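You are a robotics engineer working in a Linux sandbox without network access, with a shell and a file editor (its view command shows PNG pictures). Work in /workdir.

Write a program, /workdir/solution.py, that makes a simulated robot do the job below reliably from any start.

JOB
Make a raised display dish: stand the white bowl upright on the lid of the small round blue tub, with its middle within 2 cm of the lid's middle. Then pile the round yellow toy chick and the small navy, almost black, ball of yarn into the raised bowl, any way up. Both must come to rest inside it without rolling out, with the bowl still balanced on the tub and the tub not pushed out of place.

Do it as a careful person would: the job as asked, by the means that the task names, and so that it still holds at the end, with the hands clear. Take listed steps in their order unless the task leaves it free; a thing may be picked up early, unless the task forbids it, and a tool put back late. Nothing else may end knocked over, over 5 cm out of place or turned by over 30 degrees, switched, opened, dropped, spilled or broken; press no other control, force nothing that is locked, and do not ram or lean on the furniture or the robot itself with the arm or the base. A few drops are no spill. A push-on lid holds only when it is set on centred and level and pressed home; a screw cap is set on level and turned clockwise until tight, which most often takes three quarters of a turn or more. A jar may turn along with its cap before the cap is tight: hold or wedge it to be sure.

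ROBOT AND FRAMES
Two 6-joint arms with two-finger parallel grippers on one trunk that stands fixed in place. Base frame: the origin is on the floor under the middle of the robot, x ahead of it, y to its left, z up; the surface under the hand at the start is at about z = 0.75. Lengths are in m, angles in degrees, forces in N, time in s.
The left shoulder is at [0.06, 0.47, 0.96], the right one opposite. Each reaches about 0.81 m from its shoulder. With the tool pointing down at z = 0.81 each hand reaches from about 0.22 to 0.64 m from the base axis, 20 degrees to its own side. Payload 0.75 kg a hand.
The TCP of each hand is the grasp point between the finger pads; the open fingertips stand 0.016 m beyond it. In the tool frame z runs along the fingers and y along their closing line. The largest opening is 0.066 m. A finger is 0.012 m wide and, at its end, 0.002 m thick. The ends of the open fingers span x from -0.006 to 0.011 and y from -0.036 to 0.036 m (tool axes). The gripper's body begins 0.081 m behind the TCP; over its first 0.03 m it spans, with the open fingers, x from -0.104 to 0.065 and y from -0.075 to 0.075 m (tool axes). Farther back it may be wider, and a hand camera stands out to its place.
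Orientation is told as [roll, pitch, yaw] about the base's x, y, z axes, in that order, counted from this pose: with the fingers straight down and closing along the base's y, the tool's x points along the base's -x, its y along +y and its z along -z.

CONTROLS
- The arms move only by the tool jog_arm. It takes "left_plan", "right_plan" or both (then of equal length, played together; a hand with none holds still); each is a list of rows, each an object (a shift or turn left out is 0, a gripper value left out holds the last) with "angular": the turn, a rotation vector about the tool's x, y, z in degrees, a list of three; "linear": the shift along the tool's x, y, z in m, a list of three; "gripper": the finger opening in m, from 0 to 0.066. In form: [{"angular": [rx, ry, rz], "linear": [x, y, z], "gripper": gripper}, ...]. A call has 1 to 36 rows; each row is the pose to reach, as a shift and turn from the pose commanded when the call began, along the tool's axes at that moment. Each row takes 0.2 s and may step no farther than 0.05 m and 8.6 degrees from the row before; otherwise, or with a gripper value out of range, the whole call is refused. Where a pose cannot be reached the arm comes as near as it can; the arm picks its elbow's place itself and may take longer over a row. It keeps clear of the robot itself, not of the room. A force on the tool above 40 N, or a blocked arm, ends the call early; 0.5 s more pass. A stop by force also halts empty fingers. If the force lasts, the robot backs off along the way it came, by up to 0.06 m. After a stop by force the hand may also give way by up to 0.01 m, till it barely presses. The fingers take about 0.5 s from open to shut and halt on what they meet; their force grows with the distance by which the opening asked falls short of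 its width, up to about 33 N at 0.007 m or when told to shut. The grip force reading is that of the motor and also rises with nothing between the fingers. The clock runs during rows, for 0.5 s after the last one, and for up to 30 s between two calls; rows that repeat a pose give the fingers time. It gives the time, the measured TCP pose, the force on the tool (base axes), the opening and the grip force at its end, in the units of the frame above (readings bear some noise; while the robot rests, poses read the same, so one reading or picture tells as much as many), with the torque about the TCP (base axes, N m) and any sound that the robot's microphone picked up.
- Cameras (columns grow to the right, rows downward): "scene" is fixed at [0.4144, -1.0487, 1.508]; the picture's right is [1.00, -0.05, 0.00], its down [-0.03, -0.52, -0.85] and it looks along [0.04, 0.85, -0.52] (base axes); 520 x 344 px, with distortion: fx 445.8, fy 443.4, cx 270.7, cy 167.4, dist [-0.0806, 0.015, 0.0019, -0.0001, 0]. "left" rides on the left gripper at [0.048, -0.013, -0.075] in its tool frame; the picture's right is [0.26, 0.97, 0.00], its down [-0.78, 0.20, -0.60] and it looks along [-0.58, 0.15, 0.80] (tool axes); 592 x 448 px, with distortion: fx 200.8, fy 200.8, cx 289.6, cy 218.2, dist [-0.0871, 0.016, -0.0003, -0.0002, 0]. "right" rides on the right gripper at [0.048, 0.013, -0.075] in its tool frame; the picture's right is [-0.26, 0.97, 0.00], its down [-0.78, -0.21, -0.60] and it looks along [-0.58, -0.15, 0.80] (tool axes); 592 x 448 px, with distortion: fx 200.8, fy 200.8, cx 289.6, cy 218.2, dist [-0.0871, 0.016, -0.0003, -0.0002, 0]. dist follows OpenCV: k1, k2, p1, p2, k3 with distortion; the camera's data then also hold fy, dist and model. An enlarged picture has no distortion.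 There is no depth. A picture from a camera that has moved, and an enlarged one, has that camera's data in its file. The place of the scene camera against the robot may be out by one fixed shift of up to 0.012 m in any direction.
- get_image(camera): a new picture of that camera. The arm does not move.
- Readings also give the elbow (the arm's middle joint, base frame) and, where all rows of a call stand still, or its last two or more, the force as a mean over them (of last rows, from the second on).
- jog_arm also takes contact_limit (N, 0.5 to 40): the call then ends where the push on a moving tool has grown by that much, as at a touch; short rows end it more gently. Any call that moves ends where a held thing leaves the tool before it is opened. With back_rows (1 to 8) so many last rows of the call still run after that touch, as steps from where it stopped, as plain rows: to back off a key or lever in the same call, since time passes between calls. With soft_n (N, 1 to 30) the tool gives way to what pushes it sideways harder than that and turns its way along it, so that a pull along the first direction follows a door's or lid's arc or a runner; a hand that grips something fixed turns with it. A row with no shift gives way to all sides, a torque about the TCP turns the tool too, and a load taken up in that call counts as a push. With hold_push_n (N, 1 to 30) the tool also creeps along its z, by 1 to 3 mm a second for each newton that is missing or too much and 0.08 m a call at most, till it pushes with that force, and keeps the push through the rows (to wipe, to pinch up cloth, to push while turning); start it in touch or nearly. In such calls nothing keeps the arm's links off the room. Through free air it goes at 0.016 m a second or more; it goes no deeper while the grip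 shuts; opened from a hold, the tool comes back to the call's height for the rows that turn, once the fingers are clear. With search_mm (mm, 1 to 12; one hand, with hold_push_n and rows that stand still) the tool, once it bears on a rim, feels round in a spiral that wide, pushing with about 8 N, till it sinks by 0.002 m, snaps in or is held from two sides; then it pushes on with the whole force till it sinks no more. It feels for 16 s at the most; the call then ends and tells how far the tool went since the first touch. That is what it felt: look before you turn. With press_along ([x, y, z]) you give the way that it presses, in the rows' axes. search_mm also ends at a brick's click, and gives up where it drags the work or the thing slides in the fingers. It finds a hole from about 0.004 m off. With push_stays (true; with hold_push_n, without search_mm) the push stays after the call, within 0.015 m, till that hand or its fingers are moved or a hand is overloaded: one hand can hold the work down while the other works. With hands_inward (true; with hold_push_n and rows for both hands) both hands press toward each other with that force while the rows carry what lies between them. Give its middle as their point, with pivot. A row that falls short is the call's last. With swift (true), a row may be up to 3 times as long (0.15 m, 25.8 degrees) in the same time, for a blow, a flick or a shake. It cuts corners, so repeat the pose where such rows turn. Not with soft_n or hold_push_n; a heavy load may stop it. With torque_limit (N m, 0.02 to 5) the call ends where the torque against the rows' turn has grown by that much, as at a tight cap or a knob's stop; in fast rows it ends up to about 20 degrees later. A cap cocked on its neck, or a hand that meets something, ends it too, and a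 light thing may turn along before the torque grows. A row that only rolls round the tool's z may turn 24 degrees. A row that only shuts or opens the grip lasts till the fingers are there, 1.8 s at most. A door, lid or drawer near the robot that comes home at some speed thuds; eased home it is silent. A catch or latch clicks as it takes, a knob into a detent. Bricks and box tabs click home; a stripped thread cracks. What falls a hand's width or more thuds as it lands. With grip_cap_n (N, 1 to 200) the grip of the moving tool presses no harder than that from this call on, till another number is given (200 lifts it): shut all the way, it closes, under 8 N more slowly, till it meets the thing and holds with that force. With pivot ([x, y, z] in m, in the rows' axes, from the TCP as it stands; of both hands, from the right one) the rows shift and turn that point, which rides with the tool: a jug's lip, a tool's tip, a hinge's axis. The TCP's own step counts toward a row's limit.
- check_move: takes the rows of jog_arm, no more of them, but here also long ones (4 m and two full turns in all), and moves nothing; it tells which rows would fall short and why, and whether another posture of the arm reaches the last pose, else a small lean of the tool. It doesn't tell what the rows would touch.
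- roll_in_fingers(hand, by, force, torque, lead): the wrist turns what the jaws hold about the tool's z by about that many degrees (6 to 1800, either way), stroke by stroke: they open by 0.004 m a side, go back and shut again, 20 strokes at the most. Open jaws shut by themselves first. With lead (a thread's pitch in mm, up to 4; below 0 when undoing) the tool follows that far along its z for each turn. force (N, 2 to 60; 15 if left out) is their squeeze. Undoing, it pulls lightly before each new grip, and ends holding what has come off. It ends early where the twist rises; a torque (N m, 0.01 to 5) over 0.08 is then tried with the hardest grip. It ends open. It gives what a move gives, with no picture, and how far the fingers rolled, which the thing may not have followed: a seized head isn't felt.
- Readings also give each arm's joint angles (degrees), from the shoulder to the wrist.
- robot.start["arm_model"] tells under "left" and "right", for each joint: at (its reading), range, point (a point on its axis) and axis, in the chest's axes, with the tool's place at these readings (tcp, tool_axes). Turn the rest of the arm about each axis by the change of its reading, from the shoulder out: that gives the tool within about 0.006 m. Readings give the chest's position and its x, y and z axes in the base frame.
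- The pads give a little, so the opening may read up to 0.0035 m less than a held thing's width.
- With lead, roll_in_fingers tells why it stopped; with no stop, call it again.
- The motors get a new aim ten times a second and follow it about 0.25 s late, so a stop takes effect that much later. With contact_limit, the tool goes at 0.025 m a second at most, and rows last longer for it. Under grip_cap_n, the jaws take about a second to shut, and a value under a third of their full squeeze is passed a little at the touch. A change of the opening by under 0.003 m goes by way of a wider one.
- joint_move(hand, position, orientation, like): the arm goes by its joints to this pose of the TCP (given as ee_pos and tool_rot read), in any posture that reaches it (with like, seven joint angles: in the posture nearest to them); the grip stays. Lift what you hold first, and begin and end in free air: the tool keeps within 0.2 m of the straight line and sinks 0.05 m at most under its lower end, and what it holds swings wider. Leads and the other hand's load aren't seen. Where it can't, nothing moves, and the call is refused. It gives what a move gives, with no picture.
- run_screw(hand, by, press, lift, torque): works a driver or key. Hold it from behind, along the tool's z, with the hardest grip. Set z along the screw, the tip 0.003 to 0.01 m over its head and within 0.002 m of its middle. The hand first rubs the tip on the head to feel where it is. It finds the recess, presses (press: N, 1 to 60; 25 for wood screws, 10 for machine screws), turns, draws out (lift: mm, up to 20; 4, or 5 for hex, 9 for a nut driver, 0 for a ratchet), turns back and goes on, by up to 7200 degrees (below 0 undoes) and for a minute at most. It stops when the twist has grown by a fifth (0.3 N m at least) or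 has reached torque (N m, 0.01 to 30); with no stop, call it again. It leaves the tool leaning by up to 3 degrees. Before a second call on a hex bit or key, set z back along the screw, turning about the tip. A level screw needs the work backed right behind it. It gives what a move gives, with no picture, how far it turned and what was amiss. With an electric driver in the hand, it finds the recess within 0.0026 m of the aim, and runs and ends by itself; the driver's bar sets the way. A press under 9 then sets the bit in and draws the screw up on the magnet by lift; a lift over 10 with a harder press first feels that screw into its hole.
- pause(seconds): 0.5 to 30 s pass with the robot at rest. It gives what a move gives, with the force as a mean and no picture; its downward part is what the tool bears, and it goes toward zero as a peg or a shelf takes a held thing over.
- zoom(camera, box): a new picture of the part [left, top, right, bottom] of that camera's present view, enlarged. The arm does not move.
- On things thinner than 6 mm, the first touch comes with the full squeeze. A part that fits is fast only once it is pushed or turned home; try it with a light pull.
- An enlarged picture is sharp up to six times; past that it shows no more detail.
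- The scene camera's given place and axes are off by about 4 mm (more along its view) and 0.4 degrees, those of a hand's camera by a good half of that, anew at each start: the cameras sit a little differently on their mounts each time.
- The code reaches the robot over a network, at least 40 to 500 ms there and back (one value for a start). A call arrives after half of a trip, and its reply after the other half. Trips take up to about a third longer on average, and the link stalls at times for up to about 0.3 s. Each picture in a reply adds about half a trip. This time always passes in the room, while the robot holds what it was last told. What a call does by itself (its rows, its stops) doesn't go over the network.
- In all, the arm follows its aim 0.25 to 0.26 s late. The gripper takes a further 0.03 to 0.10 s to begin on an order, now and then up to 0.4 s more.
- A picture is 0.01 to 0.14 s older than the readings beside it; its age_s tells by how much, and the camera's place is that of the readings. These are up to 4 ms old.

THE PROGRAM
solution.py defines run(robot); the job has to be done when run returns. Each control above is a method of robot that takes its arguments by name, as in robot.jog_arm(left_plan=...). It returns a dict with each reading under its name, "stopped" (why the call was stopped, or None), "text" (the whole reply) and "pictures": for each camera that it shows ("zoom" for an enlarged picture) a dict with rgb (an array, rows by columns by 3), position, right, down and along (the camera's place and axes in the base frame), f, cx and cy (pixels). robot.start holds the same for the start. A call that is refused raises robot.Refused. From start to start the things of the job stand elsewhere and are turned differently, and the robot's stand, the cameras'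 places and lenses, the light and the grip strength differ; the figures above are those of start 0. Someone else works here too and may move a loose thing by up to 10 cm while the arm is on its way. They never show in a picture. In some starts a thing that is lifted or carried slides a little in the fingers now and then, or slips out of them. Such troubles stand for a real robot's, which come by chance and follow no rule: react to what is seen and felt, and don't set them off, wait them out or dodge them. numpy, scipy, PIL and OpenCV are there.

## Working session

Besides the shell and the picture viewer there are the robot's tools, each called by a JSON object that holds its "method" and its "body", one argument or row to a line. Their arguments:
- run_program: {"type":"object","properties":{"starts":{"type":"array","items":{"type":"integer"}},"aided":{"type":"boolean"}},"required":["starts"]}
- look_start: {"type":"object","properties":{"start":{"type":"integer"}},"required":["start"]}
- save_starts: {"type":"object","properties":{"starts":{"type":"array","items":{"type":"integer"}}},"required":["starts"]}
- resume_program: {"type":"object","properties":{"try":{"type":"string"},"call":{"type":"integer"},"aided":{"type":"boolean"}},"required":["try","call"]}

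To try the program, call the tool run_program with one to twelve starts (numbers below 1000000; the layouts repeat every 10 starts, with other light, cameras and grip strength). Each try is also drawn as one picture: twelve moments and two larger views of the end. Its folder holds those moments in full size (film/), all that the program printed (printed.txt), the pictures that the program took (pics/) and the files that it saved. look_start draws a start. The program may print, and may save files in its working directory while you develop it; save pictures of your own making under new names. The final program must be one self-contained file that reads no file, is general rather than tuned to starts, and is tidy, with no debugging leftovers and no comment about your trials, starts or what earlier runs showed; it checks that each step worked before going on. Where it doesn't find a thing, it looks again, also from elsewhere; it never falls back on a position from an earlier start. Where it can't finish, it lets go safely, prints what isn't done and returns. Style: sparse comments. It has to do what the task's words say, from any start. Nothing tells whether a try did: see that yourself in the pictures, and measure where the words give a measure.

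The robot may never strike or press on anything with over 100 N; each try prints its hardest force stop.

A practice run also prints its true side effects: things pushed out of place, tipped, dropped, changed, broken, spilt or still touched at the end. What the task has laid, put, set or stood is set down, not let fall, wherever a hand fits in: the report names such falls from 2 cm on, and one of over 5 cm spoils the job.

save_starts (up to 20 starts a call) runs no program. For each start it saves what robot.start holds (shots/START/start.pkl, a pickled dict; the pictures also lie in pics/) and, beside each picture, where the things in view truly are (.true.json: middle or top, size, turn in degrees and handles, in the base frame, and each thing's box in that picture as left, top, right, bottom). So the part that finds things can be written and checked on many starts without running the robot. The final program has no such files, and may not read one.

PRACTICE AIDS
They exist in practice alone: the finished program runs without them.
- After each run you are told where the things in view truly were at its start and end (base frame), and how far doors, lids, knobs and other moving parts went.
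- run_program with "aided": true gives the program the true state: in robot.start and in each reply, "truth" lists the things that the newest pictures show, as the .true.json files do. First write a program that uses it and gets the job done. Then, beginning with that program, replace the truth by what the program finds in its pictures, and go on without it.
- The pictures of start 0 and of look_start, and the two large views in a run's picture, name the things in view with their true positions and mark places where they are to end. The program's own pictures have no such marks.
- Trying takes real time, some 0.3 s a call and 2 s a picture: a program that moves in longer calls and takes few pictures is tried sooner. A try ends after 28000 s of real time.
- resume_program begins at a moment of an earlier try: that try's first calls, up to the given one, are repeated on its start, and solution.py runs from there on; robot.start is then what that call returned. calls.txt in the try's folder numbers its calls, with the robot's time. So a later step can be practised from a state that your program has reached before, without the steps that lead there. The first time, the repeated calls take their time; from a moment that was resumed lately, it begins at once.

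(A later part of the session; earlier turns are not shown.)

```bash
cd /workdir && ls && cat build.sh && wc -l src/* my/hooks.py && cat src/a_geom.py src/b_arm.py
```

```text
__pycache__
build.sh
my
pics
runs
shots
solution.py
src
start0
trace.txt
#!/bin/bash
# build.sh dev|final
cd /workdir
cat src/a_geom.py src/b_arm.py src/c_view.py src/d_world.py src/e_job.py > my/sol.py
if [ "$1" = dev ]; then cat my/sol.py my/hooks.py > solution.py; else cp my/sol.py solution.py; fi
python3 -m py_compile solution.py && wc -l solution.py
   65 src/a_geom.py
  192 src/b_arm.py
  171 src/c_view.py
  152 src/d_world.py
  350 src/e_job.py
   76 my/hooks.py
 1006 total
"""Stands the bowl on the tub's lid, then lays the chick and the ball of yarn into it."""
import itertools

import cv2
import numpy as np
from scipy.spatial.transform import Rotation

UP = np.array([0.0, 0.0, 1.0])
TOOL_DOWN = np.diag([-1.0, 1.0, -1.0])
OPEN = 0.066
TABLE = 0.75

RIM_RADIUS, BOWL_FLOOR, WALL_LEAN = 0.085, 0.008, 18.0
BOWL_WALL = np.array([(0.0, 0.005), (0.034, 0.005), (0.055, 0.014), (0.066, 0.021), (0.073, 0.029), (0.083, 0.058)])
TUB_RADIUS, LID_RADIUS = 0.040, 0.0435
RADIUS = {"chick": 0.019, "ball": 0.0236}
LUMPS = {"bowl": 0.001, "tub": 0.0007, "chick": 0.0005, "ball": 0.0015}
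# Each thing's place is the middle of its rim, lid or body, this high over its foot.
HEIGHT = {"tub": 0.068, "bowl": 0.060, "chick": 0.030, "ball": 0.0225}
LID = TABLE + HEIGHT["tub"]

norm = np.linalg.norm


class Setback(Exception):
    """A step did not work."""


def unit(v):
    return v / norm(v, axis=-1, keepdims=True)


def turn(vector):
    return Rotation.from_rotvec(vector, degrees=True).as_matrix()


def rotvec(matrix):
    return Rotation.from_matrix(matrix).as_rotvec(degrees=True)


def heading(degrees):
    return np.array([np.cos(np.radians(degrees)), np.sin(np.radians(degrees)), 0.0])


def azimuth(v):
    return float(np.degrees(np.arctan2(v[1], v[0])))


def at_height(p, z):
    return np.array([p[0], p[1], z])


def apart(p, q):
    return norm((p - q)[..., :2], axis=-1)


def ramp(x, low, high):
    return np.clip((x - low) / (high - low), 0, 1).astype(np.float32)


def aimed(bearing, lean, roll):
    """Tool axes with the fingers leaning from straight down toward a bearing."""
    return turn(bearing * UP) @ turn([0, -lean, 0]) @ TOOL_DOWN @ turn(roll * UP)


def loft(sections, step=0.006):
    """Points on the skin of a solid given as rectangles (x0, x1, y0, y1, z)."""
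    points = []
    for first, second in zip(sections, sections[1:]):
        for x0, x1, y0, y1, z in np.linspace(first, second, int(abs(first[4] - second[4]) / step) + 2):
            xs, ys = (np.linspace(a, b, int((b - a) / (2 * step)) + 2) for a, b in ((x0, x1), (y0, y1)))
            points += [(x, y, z) for x in xs for y in ys if x in (x0, x1) or y in (y0, y1)]
    return np.array(points)


FINGER = loft([(-0.003, 0.009, 0.0, 0.002, 0.016), (-0.021, 0.021, 0.005, 0.023, -0.034),
               (-0.026, 0.030, 0.006, 0.026, -0.048), (-0.018, 0.024, 0.007, 0.027, -0.072)])
RAIL = loft([(-0.02, 0.022, -0.075, 0.075, -0.072), (-0.035, 0.033, -0.075, 0.075, -0.1)], 0.01)
WRIST = loft([(-0.036, 0.025, -0.035, 0.035, -0.1), (-0.036, 0.036, -0.036, 0.036, -0.23)], 0.03)
BRACKET = loft([(-0.105, -0.035, -0.026, 0.026, -0.094), (-0.115, -0.035, -0.026, 0.026, -0.14)], 0.02)
CAMERA = loft([(0.042, 0.066, 0.003, 0.027, -0.068), (0.042, 0.066, 0.003, 0.027, -0.093)])


class Link:
    """The robot and its newest readings."""

    def __init__(self, robot):
        self.robot, self.state = robot, robot.start

    def call(self, control, **arguments):
        try:
            reply = getattr(self.robot, control)(**arguments)
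        except self.robot.Refused as refusal:
            raise Setback(f"{control} was refused: {refusal}") from refusal
        if "left_ee_pos" in reply:
            self.state = reply
        return reply


class Arm:
    """One arm, driven so as to make up for the offsets and the slack of its joints."""

    JOINTS = [0, 1, 3, 4, 5, 6]
    STILL = np.array([0.05, 0.06, 0.08, 0.2, 0.15, 0.3])
    HAND, REACH = 0.2, 0.594

    def __init__(self, link, side):
        self.link, self.side = link, side
        self.sign = 1 if side == "left" else -1
        model = link.state["arm_model"][side]
        chest, origin = np.array(link.state["chest axes"]), np.array(link.state["chest position"])
        self.home = np.array(model["at"])[self.JOINTS]
        self.limits = np.array(model["range"])[self.JOINTS] + [3, -3]
        self.points = np.array(model["point"])[self.JOINTS] @ chest + origin
        self.axes = unit(np.array(model["axis"])[self.JOINTS] @ chest)
        self.home_tcp = np.array(model["tcp"]) @ chest + origin
        self.home_tool = turn(rotvec((np.array(model["tool_axes"]) @ chest).T))
        self.shoulder = self.points[1]
        self.offset = np.zeros(6)
        self.aim = self.reading()
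        # How far each joint's aim has to lead it, turning down (row 0) and up (row 1).
        self.lead = np.array([[-0.15, -1.3, -0.5, -0.4, -0.25, -0.3], [0.2, 0.75, 0.4, 0.3, 0.25, 0.4]])

    def reading(self):
        state = self.link.state
        coarse = np.array(state[self.side + "_joint angles"])[self.JOINTS]
        tool = Rotation.from_euler("xyz", state[self.side + "_tool_rot"], degrees=True).as_matrix() @ TOOL_DOWN
        fine = self.inverse(np.array(state[self.side + "_ee_pos"]), tool, coarse)
        return coarse if fine is None or np.abs(fine - coarse).max() > 0.3 else fine

    def joints(self):
        return self.reading() + self.offset

    def pose(self):
        return self.forward(self.joints())

    def width(self):
        return self.link.state[self.side + "_width"]

    def chain(self, q):
        rot, shift, points, axes = np.eye(3), np.zeros(3), [], []
        for step, point, axis in zip(turn(self.axes * (q - self.home)[:, None]), self.points, self.axes):
            points.append(rot @ point + shift)
            axes.append(rot @ axis)
            shift = shift + rot @ (point - step @ point)
            rot = rot @ step
        return rot @ self.home_tcp + shift, rot @ self.home_tool, np.array(points), np.array(axes)

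    def forward(self, q):
        return self.chain(q)[:2]

    def inverse(self, p, tool, seed):
        q = np.array(seed, float)
        for _ in range(40):
            tcp, rot, points, axes = self.chain(q)
            error = np.r_[p - tcp, np.radians(rotvec(tool @ rot.T))]
            if np.abs(error).max() < 1e-5:
                return q
            jacobian = np.radians(np.vstack([np.cross(axes, tcp - points).T, axes.T]))
            step = np.linalg.solve(jacobian.T @ jacobian + 1e-9 * np.eye(6), jacobian.T @ error)
            q += step * min(1.0, 20.0 / np.abs(step).max())
        return None

    def allowed(self, q):
        return q is not None and np.all((q > self.limits[:, 0]) & (q < self.limits[:, 1])) and q[4] > 10

    def stretch(self, p, tool):
        """How far the wrist is from the shoulder; endless where the arm would be folded up."""
        wrist = p - self.HAND * tool[:, 2]
        return norm(wrist - self.shoulder) if apart(wrist, self.shoulder) > 0.19 else np.inf

    def posture(self, p, tool):
        """Joint angles for a pose, with elbow and wrist up, or None."""
        swing = azimuth(p - self.HAND * tool[:, 2] - self.shoulder) - azimuth(self.points[4] - self.shoulder)
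        seed = np.array([self.home[0] + swing * self.axes[0, 2], 15, 90, 0, 65, 0])
        _, rot, _, axes = self.chain(seed)
        seed[5] = rotvec(tool @ rot.T) @ axes[5]
        q = self.inverse(p, tool, seed)
        if q is not None:
            q[5] = (q[5] + 180) % 360 - 180
        return q if self.allowed(q) else None

    def hand_parts(self, width):
        finger = FINGER + [0, width / 2, 0]
        return [finger, finger * [1, -1, 1], RAIL, WRIST, BRACKET, CAMERA * [1, -self.sign, 1]]

    def solids(self, camera):
        """Convex pieces, with margins, that cover what this arm hides from a camera."""
        p, tool, joints, _ = self.chain(self.joints())
        parts = [p + part @ tool.T for part in self.hand_parts(self.width())]
        if camera == self.side:
            return [(part, 0.002) for part in parts[:2]]
        return [(part, 0.006) for part in parts] + [(joints[[1, 2]], 0.06), (joints[[2, 4]], 0.04)]

    def route(self, p, tool, speed):
        """Joint angles row by row: along the straight line if the arm can keep to it."""
        path = [self.joints()]
        p0, tool0 = self.forward(path[0])
        swing = rotvec(tool @ tool0.T)

        def eased(rows):
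            return (1 - np.cos(np.linspace(0, np.pi, int(1.3 * rows) + 2)[1:])) / 2

        for part in eased(max(norm(p - p0) / 0.2, norm(swing) / 50) / speed):
            path.append(self.inverse(p0 + part * (p - p0), turn(part * swing) @ tool0, path[-1]))
            if not self.allowed(path[-1]) or np.abs(path[-1] - path[-2]).max() > 20:
                goal = self.posture(p, tool)
                if goal is None:
                    raise Setback(f"a pose is out of the {self.side} arm's reach")
                rows = max(norm(p - p0) / 0.2, np.abs(goal - path[0]).max() / 50) / speed
                return path[0] + np.r_[0, eased(rows)][:, None] * (goal - path[0])

    def move(self, p, tool=None, speed=0.15, touching=False):
        path = self.route(p, self.pose()[1] if tool is None else tool, speed) - self.offset
        expected, aim, way, aims = path[0], self.aim, np.full(6, -1), []
        for q in path[1:]:
            moves = np.abs(q - expected) > self.STILL
            way = np.where(moves, q > expected, way)
            aim = np.where(moves, q + self.lead[way, range(6)], aim)
            expected = np.where(moves, q, expected)
            aims.append(aim)
        self.play(aims + [aim, aim])
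        if not touching:
            moved = np.flatnonzero(way >= 0)
            self.lead[way[moved], moved] += 0.8 * (expected - self.reading())[moved]

    def settle(self, p, tool, speed=0.08, within=0.002):
        for _ in range(3):
            self.move(p, tool, speed)
            if norm(self.pose()[0] - p) < within:
                return

    def play(self, aims):
        path = [self.aim]
        for aim in aims:
            (p0, tool0), (p, tool) = self.forward(path[-1]), self.forward(aim)
            parts = int(max(norm(p - p0) / 0.045, norm(rotvec(tool0.T @ tool)) / 7.0)) + 1
            path += list(np.linspace(path[-1], aim, parts + 1)[1:])
        for first in range(1, len(path), 36):
            p0, tool0 = self.forward(self.aim)
            rows = [{"linear": (tool0.T @ (p - p0)).tolist(), "angular": rotvec(tool0.T @ tool).tolist()}
                    for p, tool in map(self.forward, path[first:first + 36])]
            self.aim = path[first:first + 36][-1]
            self.jog(rows)

    def jog(self, rows):
        stopped = self.link.call("jog_arm", **{self.side + "_plan": rows})["stopped"]
        if stopped:
            self.aim = self.reading()
            raise Setback(f"the {self.side} arm was stopped: {stopped}")

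    def fingers(self, width, rows=1):
        widths = np.clip(np.linspace(self.width(), width, rows + 1)[1:], 0, OPEN)
        self.jog([{"gripper": float(w)} for w in (*widths, width)])
```

```bash
cd /workdir && cat src/c_view.py src/d_world.py
```

```text
ANGLES = np.linspace(0, 2 * np.pi, 96, endpoint=False)[:, None]
STAR = unit(np.array([way for way in itertools.product((-1.0, 0.0, 1.0), repeat=3) if any(way)]))


def ring(axis):
    first = unit(np.cross(axis, [0.8, 0.6, 0.0] if abs(axis[2]) > 0.1 else UP))
    return np.cos(ANGLES) * first + np.sin(ANGLES) * np.cross(axis, first)


def outline(name, centre, axis, eye):
    """Points on the outline of a thing seen from eye, and their outward normals."""
    if name in RADIUS:
        sight, sine = unit(centre - eye), min(0.9, RADIUS[name] / norm(centre - eye))
        normals = ring(sight) * np.sqrt(1 - sine ** 2) - sine * sight
        return centre + RADIUS[name] * normals, normals
    if name == "bowl":
        points, tangents = centre + RIM_RADIUS * ring(axis), np.cross(axis, ring(axis))
    else:
        back = unit(at_height(centre - eye, 0))
        side = np.cross(back, UP)
        arc = np.linspace(-1.6, 1.6, 56)[:, None]
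        out = np.cos(arc) * back + np.sin(arc) * side
        drop = np.linspace(0.015, 0.045, 6)[:, None] * UP
        points = centre + np.vstack([LID_RADIUS * out - 0.001 * UP, TUB_RADIUS * side - drop, -TUB_RADIUS * side - drop])
        tangents = np.vstack([np.cross(UP, out), unit(drop), -unit(drop)])
    return points, unit(np.cross(tangents, eye - points))


class Sighting:
    def __init__(self, centre, axis, score, seen):
        self.centre, self.axis, self.score, self.seen = centre, axis, score, seen


class View:
    """A picture, in which the things are found by their colour and outline."""

    def __init__(self, picture, solids=()):
        self.eye = np.array(picture["position"], float)
        self.axes = np.array([picture[key] for key in ("right", "down", "along")], float)
        self.focal = np.array([picture["f"], picture.get("fy", picture["f"])])
        self.middle = np.array([picture["cx"], picture["cy"]])
        self.dist = picture.get("dist", np.zeros(5))
        rgb = cv2.GaussianBlur(np.asarray(picture["rgb"], np.float32), (0, 0), 0.8)
        self.size = np.array(rgb.shape[1::-1])
        pixels = rgb[::4, ::4].reshape(-1, 3)
        light = pixels.sum(1)
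        white = np.median(pixels[light >= 0.55 * np.percentile(light, 85)], axis=0) + 1.0
        red, green, blue = np.moveaxis(rgb / white, 2, 0)
        grey = (red + green + blue) / 3
        self.maps = {
            "bowl": np.log(grey + 0.1),
            "tub": np.clip(np.log((blue + 0.1) / (green + 0.1)), -0.15, 0.25) / 0.12,
            "chick": ramp((np.minimum(red, green) - blue) / (grey + 0.1), 0.12, 0.36) * ramp(red / (green + 0.01), 0.95, 1.05),
            "ball": ramp(grey, 0.5, 0.1),
        }
        self.teal = (np.minimum(green, blue) - red) / (grey + 0.1)
        self.grey = grey
        self.clear = np.ones(grey.shape, np.float32)
        for points, margin in solids:
            points = (points[:, None] + margin * STAR).reshape(-1, 3)
            points = points[unit(points - self.eye) @ self.axes[2] > 0.35]
            if len(points):
                cv2.fillConvexPoly(self.clear, cv2.convexHull(self.project(points).round().astype(np.int32)), 0)

    def project(self, points):
        local = (points - self.eye) @ self.axes.T
        depth = np.maximum(local[..., 2], 1e-6)
        x, y = np.clip(local[..., 0] / depth, -4, 4), np.clip(local[..., 1] / depth, -4, 4)
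        k1, k2, p1, p2, k3 = self.dist
        r = x * x + y * y
        gain = 1 + r * (k1 + r * (k2 + r * k3))
        bent = [x * gain + 2 * p1 * x * y + p2 * (r + 2 * x * x), y * gain + 2 * p2 * x * y + p1 * (r + 2 * y * y)]
        return np.stack(bent, -1) * self.focal + self.middle

    def sample(self, image, points):
        uv = self.project(points).astype(np.float32)
        return cv2.remap(image, uv.reshape(len(uv), -1, 2), None, cv2.INTER_LINEAR).reshape(uv.shape[:-1])

    def candidates(self, name, around, reach):
        cell = 0.002
        steps = np.arange(-reach - 0.1, reach + 0.1, cell)
        x, y = np.meshgrid(steps, steps)
        grid = around + np.stack([x, y, 0 * x], -1)
        flat = self.sample(self.maps[name], grid)
        clear = cv2.erode(self.sample(self.clear, grid), np.ones((3, 3)))
        if name == "bowl":
            gy, gx = np.gradient(flat)
            edges = clear * (gx + 1j * gy) ** 2 / (gx * gx + gy * gy + 0.015 ** 2)
            steps = np.arange(-48, 49) * cell
            spot = steps + 1j * steps[:, None]
            kernel = np.exp(-((abs(spot) - RIM_RADIUS) / 0.004) ** 2 + 2j * np.angle(spot))
            vote = cv2.filter2D(edges.real, -1, kernel.real) + cv2.filter2D(edges.imag, -1, kernel.imag)
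            vote /= abs(kernel).sum()
        else:
            size = RADIUS.get(name, LID_RADIUS) / cell
            flat = cv2.GaussianBlur(flat * clear, (0, 0), 0.15 * size)
            vote = np.mean([ramp(np.minimum(flat, np.roll(flat, (0.5 * step).round().astype(int), (0, 1)))
                                 - np.roll(flat, (1.7 * step).round().astype(int), (0, 1)), 0.1, 0.8)
                            for step in size * ring(UP)[::8, :2]], axis=0)
            vote = cv2.GaussianBlur(vote, (0, 0), 0.3 * size)
        peaks = (vote == cv2.dilate(vote, np.ones((11, 11)))) & (vote > 0.05) & (np.hypot(x, y) <= reach)
        return grid[peaks][np.argsort(-vote[peaks])[:int(3 + 30 * reach)]]

    def refine(self, name, centre, axis, height, height_doubt, tilt_doubt):
        """Fits place, tilt and size to the edges near the outline."""
        upright, swell = axis, 0.0
        pixel = norm(centre - self.eye) / self.focal[0]
        prior = 1 / np.array([0.05, 0.05, height_doubt, tilt_doubt, tilt_doubt, np.hypot(LUMPS[name], 0.4 * pixel)]) ** 2
        for span in (0.012, 0.010, 0.008, 0.006, 0.005, 0.004, 0.003, 0.002):
            span = max(span, 2 * pixel, 4 * LUMPS[name])
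            points, normals = outline(name, centre, axis, self.eye)
            offsets = np.linspace(-span, span, 25)
            lines = points[:, None] + (swell + offsets[:, None]) * normals[:, None]
            strength = self.edge(name, lines, normals[:, None], pixel)
            best = np.argmax(strength * np.exp(-(offsets / span) ** 2), axis=1)
            weight = trust = ramp(strength[np.arange(len(best)), best], 0.3, 1.0)
            rows = np.c_[normals, np.radians(np.cross(points - centre, normals))[:, :2], np.ones(len(points))]
            pull = np.r_[0, 0, height - centre[2], np.degrees(np.cross(axis, upright))[:2], -swell]
            for _ in range(5):
                weighted = rows.T * weight / (0.5 * span) ** 2
                step = np.linalg.solve(weighted @ rows + np.diag(prior), weighted @ offsets[best] + prior * pull)
                weight = trust / (1 + ((offsets[best] - rows @ step) / (0.6 * span)) ** 2) ** 2
            centre, axis, swell = centre + step[:3], turn([step[3], step[4], 0]) @ axis, swell + step[5]
        return self.rate(name, centre, axis)

    def edge(self, name, points, normals, pixel):
        step = normals * (pixel if name == "bowl" else max(pixel, 0.001))
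        fall = self.sample(self.maps[name], points - step) - self.sample(self.maps[name], points + step)
        clear = self.sample(self.clear, points - step) * self.sample(self.clear, points + step) > 0.99
        return clear * (np.sqrt(np.abs(fall) / 0.06) if name == "bowl" else fall / 0.3)

    def rate(self, name, centre, axis):
        pixel = norm(centre - self.eye) / self.focal[0]
        points, normals = outline(name, centre, axis, self.eye)
        gap = normals * (max(pixel, 0.001) + 2 * LUMPS[name])
        clear = self.sample(self.clear, points + gap) * self.sample(self.clear, points - gap) > 0.99
        if name == "bowl":
            lines = points[:, None] + np.linspace(-0.5, 0.5, 5)[:, None] * gap[:, None]
            tangents = np.cross(axis, unit(points - centre))
            across, along = (np.mean(self.edge(name, lines, way[:, None], pixel) ** 4, 1) for way in (normals, tangents))
            good = (across - 2 * along) / (across + 2 * along + 0.15) * ramp(self.sample(self.grey, points - gap), 0.3, 0.5)
            inner = (points + centre) / 2
            shown = self.sample(self.clear, inner) > 0.99
            good *= ramp(((self.sample(self.grey, inner) > 0.35) & shown).sum() / (shown.sum() + 1), 0.3, 0.7)
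        else:
            inside, outside, core = (self.sample(self.maps[name], p) for p in (points - gap, points + gap, (points + centre) / 2))
            good = ramp(np.minimum(inside, core) - outside, 0.15, 0.5)
            if name == "tub":
                front = unit(at_height(self.eye - centre, 0))
                wall = centre + TUB_RADIUS * front - np.linspace(0.02, 0.055, 8)[:, None] * UP
                blue = ramp(self.sample(self.teal, wall).max() - np.median(self.sample(self.teal, (points + centre) / 2)), 0.03, 0.1)
                from_above = unit(self.eye - centre)[2] > 0.93
                good *= ramp(self.sample(self.grey, (points + centre) / 2), 0.25, 0.4) * (0.9 if from_above else 0.4 + 0.6 * blue)
            else:
                good *= ramp(core, 0.5, 0.85)
            if name == "ball":
                around = centre + 2 * (points - centre)
                dim = (self.sample(self.grey, around) < 0.4) & (self.sample(self.clear, around) > 0.99)
                good *= ramp(dim.mean(), 0.9, 0.2)
        return Sighting(centre, axis, good[clear].sum() / (clear.sum() + 0.3 * (~clear).sum()), clear.mean())

    def find(self, name, around, reach, height_doubt=0.0002, tilt_doubt=0.05, axis=UP):
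        """The best match within reach of a point, at about that point's height."""
        levels = [0] if name != "bowl" or height_doubt < 0.004 else [0, -0.012, 0.012]
        fits = [self.refine(name, start, axis, around[2], height_doubt, tilt_doubt)
                for level in levels for start in self.candidates(name, around + level * UP, reach)]
        fits = [fit for fit in fits if fit.score > 0.5 and fit.seen > 0.3 and apart(fit.centre, around) < reach + 0.01
                and abs(fit.centre[2] - around[2]) < 0.01 + 3 * height_doubt]
        return max(fits, key=lambda fit: fit.score, default=None)


class World:
    """A Kalman filter over the places of the things and the errors of joints and cameras."""

    SLOT = {"left": slice(0, 9), "right": slice(9, 18), "scene": slice(18, 24),
            "tub": slice(24, 27), "bowl": slice(27, 30), "chick": slice(30, 33), "ball": slice(33, 36)}
    ARM_DOUBT = np.array([0.9, 0.9, 1.3, 2.5, 2.5, 4.0, 0.0015, 0.0015, 0.0015])
    ARM_DRIFT = np.array([0.08, 0.1, 0.15, 0.4, 0.4, 0.6, 0, 0, 0])

    def __init__(self, link, arms):
        self.link, self.arms = link, arms
        self.mean = np.zeros(36)
        self.cov = np.diag(np.r_[self.ARM_DOUBT, self.ARM_DOUBT, [0.006] * 3, [0.3] * 3, [1.0] * 12] ** 2)
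        self.known = set()
        self.bowl_axis = UP
        self.last_joints = {side: arm.reading() for side, arm in arms.items()}
        self.scene = link.state["pictures"]["scene"]
        for side, arm in arms.items():
            # The joints' errors nearly cancel at the fingertips.
            self.update(self.camera_rows(side, arm.pose()[0])[0], np.zeros(3), 0.006 ** 2 * np.eye(3))

    def __getitem__(self, name):
        return self.mean[self.SLOT[name]].copy()

    def assume(self, name, centre, doubt, height_doubt):
        slot = self.SLOT[name]
        self.mean[slot] = centre
        self.cov[slot, :] = self.cov[:, slot] = 0
        self.cov[slot, slot] = np.diag([doubt, doubt, height_doubt]) ** 2
        self.known.add(name)

    def drift(self, side, amount):
        self.cov[self.SLOT[side], self.SLOT[side]] += np.diag(amount * self.ARM_DRIFT) ** 2

    def camera_rows(self, camera, point):
        """How a camera's errors shift and turn what it sees at a point."""
        shift, spin = np.zeros((3, 36)), np.zeros((3, 36))
        if camera == "scene":
            axes = np.radians(np.eye(3))
            shift[:, self.SLOT[camera]] = np.c_[np.eye(3), np.cross(axes, point - self.scene["position"]).T]
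            spin[:, self.SLOT[camera]] = np.c_[np.zeros((3, 3)), axes]
        else:
            _, tool, points, axes = self.arms[camera].chain(self.arms[camera].joints())
            shift[:, self.SLOT[camera]] = np.c_[np.radians(np.cross(axes, point - points)).T, tool]
            spin[:, self.SLOT[camera]] = np.c_[np.radians(axes).T, np.zeros((3, 3))]
        return -shift, -spin

    def update(self, rows, surprise, noise, gate=np.inf):
        spread = np.linalg.inv(rows @ self.cov @ rows.T + noise)
        if surprise @ spread @ surprise > gate:
            return False
        gain = self.cov @ rows.T @ spread
        keep = np.eye(36) - gain @ rows
        self.mean = self.mean + gain @ surprise
        self.cov = keep @ self.cov @ keep.T + gain @ noise @ gain.T
        for side, arm in self.arms.items():
            arm.offset = self[side][:6]
        return True

    def view(self, camera, picture):
        error, eye = self[camera], np.array(picture["position"])
        if camera == "scene":
            spin, eye = turn(error[3:]), eye + error[:3]
        else:
            arm = self.arms[camera]
            self.drift(camera, np.clip(np.abs(arm.reading() - self.last_joints[camera]).max() / 25, 0.2, 1.5))
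            self.last_joints[camera] = arm.reading()
            (p0, tool0), (p, tool) = arm.forward(arm.reading()), arm.pose()
            spin = tool @ tool0.T
            eye = p + spin @ (eye - p0) + tool @ error[6:]
        picture = {**picture, "position": eye, **{key: spin @ picture[key] for key in ("right", "down", "along")}}
        view = View(picture, [solid for arm in self.arms.values() for solid in arm.solids(camera)])
        view.camera, view.belief = camera, self.mean.copy()
        return view

    def look(self, camera):
        return self.view(camera, self.link.call("get_image", camera=camera)["pictures"][camera])

    def close_up(self, point, half=0.12):
        whole = View(self.scene)
        middle, half = whole.project(point), half * whole.focal[0] / norm(point - whole.eye)
        low, high = (np.clip(middle + sign * half, 0, whole.size).astype(int) for sign in (-1, 1))
        if np.any(high - low < 20):
            return self.look("scene")
        reply = self.link.call("zoom", camera="scene", box=[*low.tolist(), *high.tolist()])
        return self.view("scene", reply["pictures"]["zoom"])

    def absorb(self, view, name, sighting, level=True):
        """Takes a sighting in, unless it is too far from where the thing was."""
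        shift, spin = self.camera_rows(view.camera, sighting.centre)
        rows = shift.copy()
        rows[:, self.SLOT[name]] = np.eye(3)
        learnt = self.mean - view.belief
        sight, distance = unit(sighting.centre - view.eye), norm(sighting.centre - view.eye)
        across = norm([0.0008, LUMPS[name], 0.4 * distance / view.focal[0]]) / sighting.seen
        along = distance * (0.3 if view.camera == "scene" else 0.02 if name == "bowl" else 0.05) / sighting.seen
        noise = across ** 2 * np.eye(3) + along ** 2 * np.outer(sight, sight)
        if not self.update(rows, sighting.centre - self[name] - shift @ learnt, noise, gate=20):
            return False
        if name == "bowl" and level and view.camera != "scene":
            surprise = np.cross(UP, sighting.axis) - spin @ (self.mean - view.belief)
            self.update(spin[:2], surprise[:2], (0.035 / sighting.seen) ** 2 * np.eye(2), gate=9)
        return True

    def sight(self, view, name, reach, tilt_doubt=2.0):
        """Looks for a thing near where it is believed to be."""
        rows = self.camera_rows(view.camera, self[name])[0]
        around = self[name] + rows @ (self.mean - view.belief)
        rows[:, self.SLOT[name]] = np.eye(3)
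        doubt = np.sqrt(np.diag(rows @ self.cov @ rows.T))
        tilt_doubt = tilt_doubt if name == "bowl" else 0.05
        axis = self.bowl_axis if name == "bowl" else UP
        height_doubt = doubt[2] if view.camera == "scene" else 0.004 + 2 * doubt[2]
        return view.find(name, around, reach + min(0.05, 2 * doubt[:2].max()), height_doubt, tilt_doubt, axis)

    def confirm(self, view, names):
        """Those of the things that the view shows in their places."""
        confirmed = set()
        for name in HEIGHT:
            if name in names and name in self.known:
                sighting = self.sight(view, name, 0.015)
                if sighting and sighting.seen > 0.45 and self.absorb(view, name, sighting):
                    confirmed.add(name)
        return confirmed

    def follow(self, view, name, reach=0.12):
        """Finds a thing that may have moved; tells how far it has, or None if it is not seen."""
        sighting = self.sight(view, name, reach)
        if sighting is None:
            return None
        if self.absorb(view, name, sighting):
            return 0.0
        before = self[name]
        self.assume(name, before, 0.2, np.sqrt(self.cov[self.SLOT[name], self.SLOT[name]][2, 2]))
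        return apart(before, self[name]) if self.absorb(view, name, sighting) else None

    def clearance(self, points, without=()):
        """The least distance of the points (last but one axis) from table, robot stand and things."""
        gaps = [points[..., 2] - TABLE + 0.008, np.maximum(points[..., 0] - 0.19, points[..., 2] - 0.84)]
        for name in self.known.difference(without):
            out, up = apart(points, self[name]), points[..., 2] - self[name][2]
            if name == "tub":
                gaps.append(np.maximum(out - LID_RADIUS, up))
            elif name == "bowl":
                local = np.stack([out, up + HEIGHT["bowl"]], -1)
                for a, b in zip(BOWL_WALL, BOWL_WALL[1:]):
                    part = np.clip((local - a) @ (b - a) / norm(b - a) ** 2, 0, 1)
                    gaps.append(norm(local - a - part[..., None] * (b - a), axis=-1) - 0.003)
            else:
                gaps.append(np.hypot(out, np.maximum(up, 0)) - RADIUS[name] - 0.003)
        return np.min(gaps, axis=(0, -1))
```

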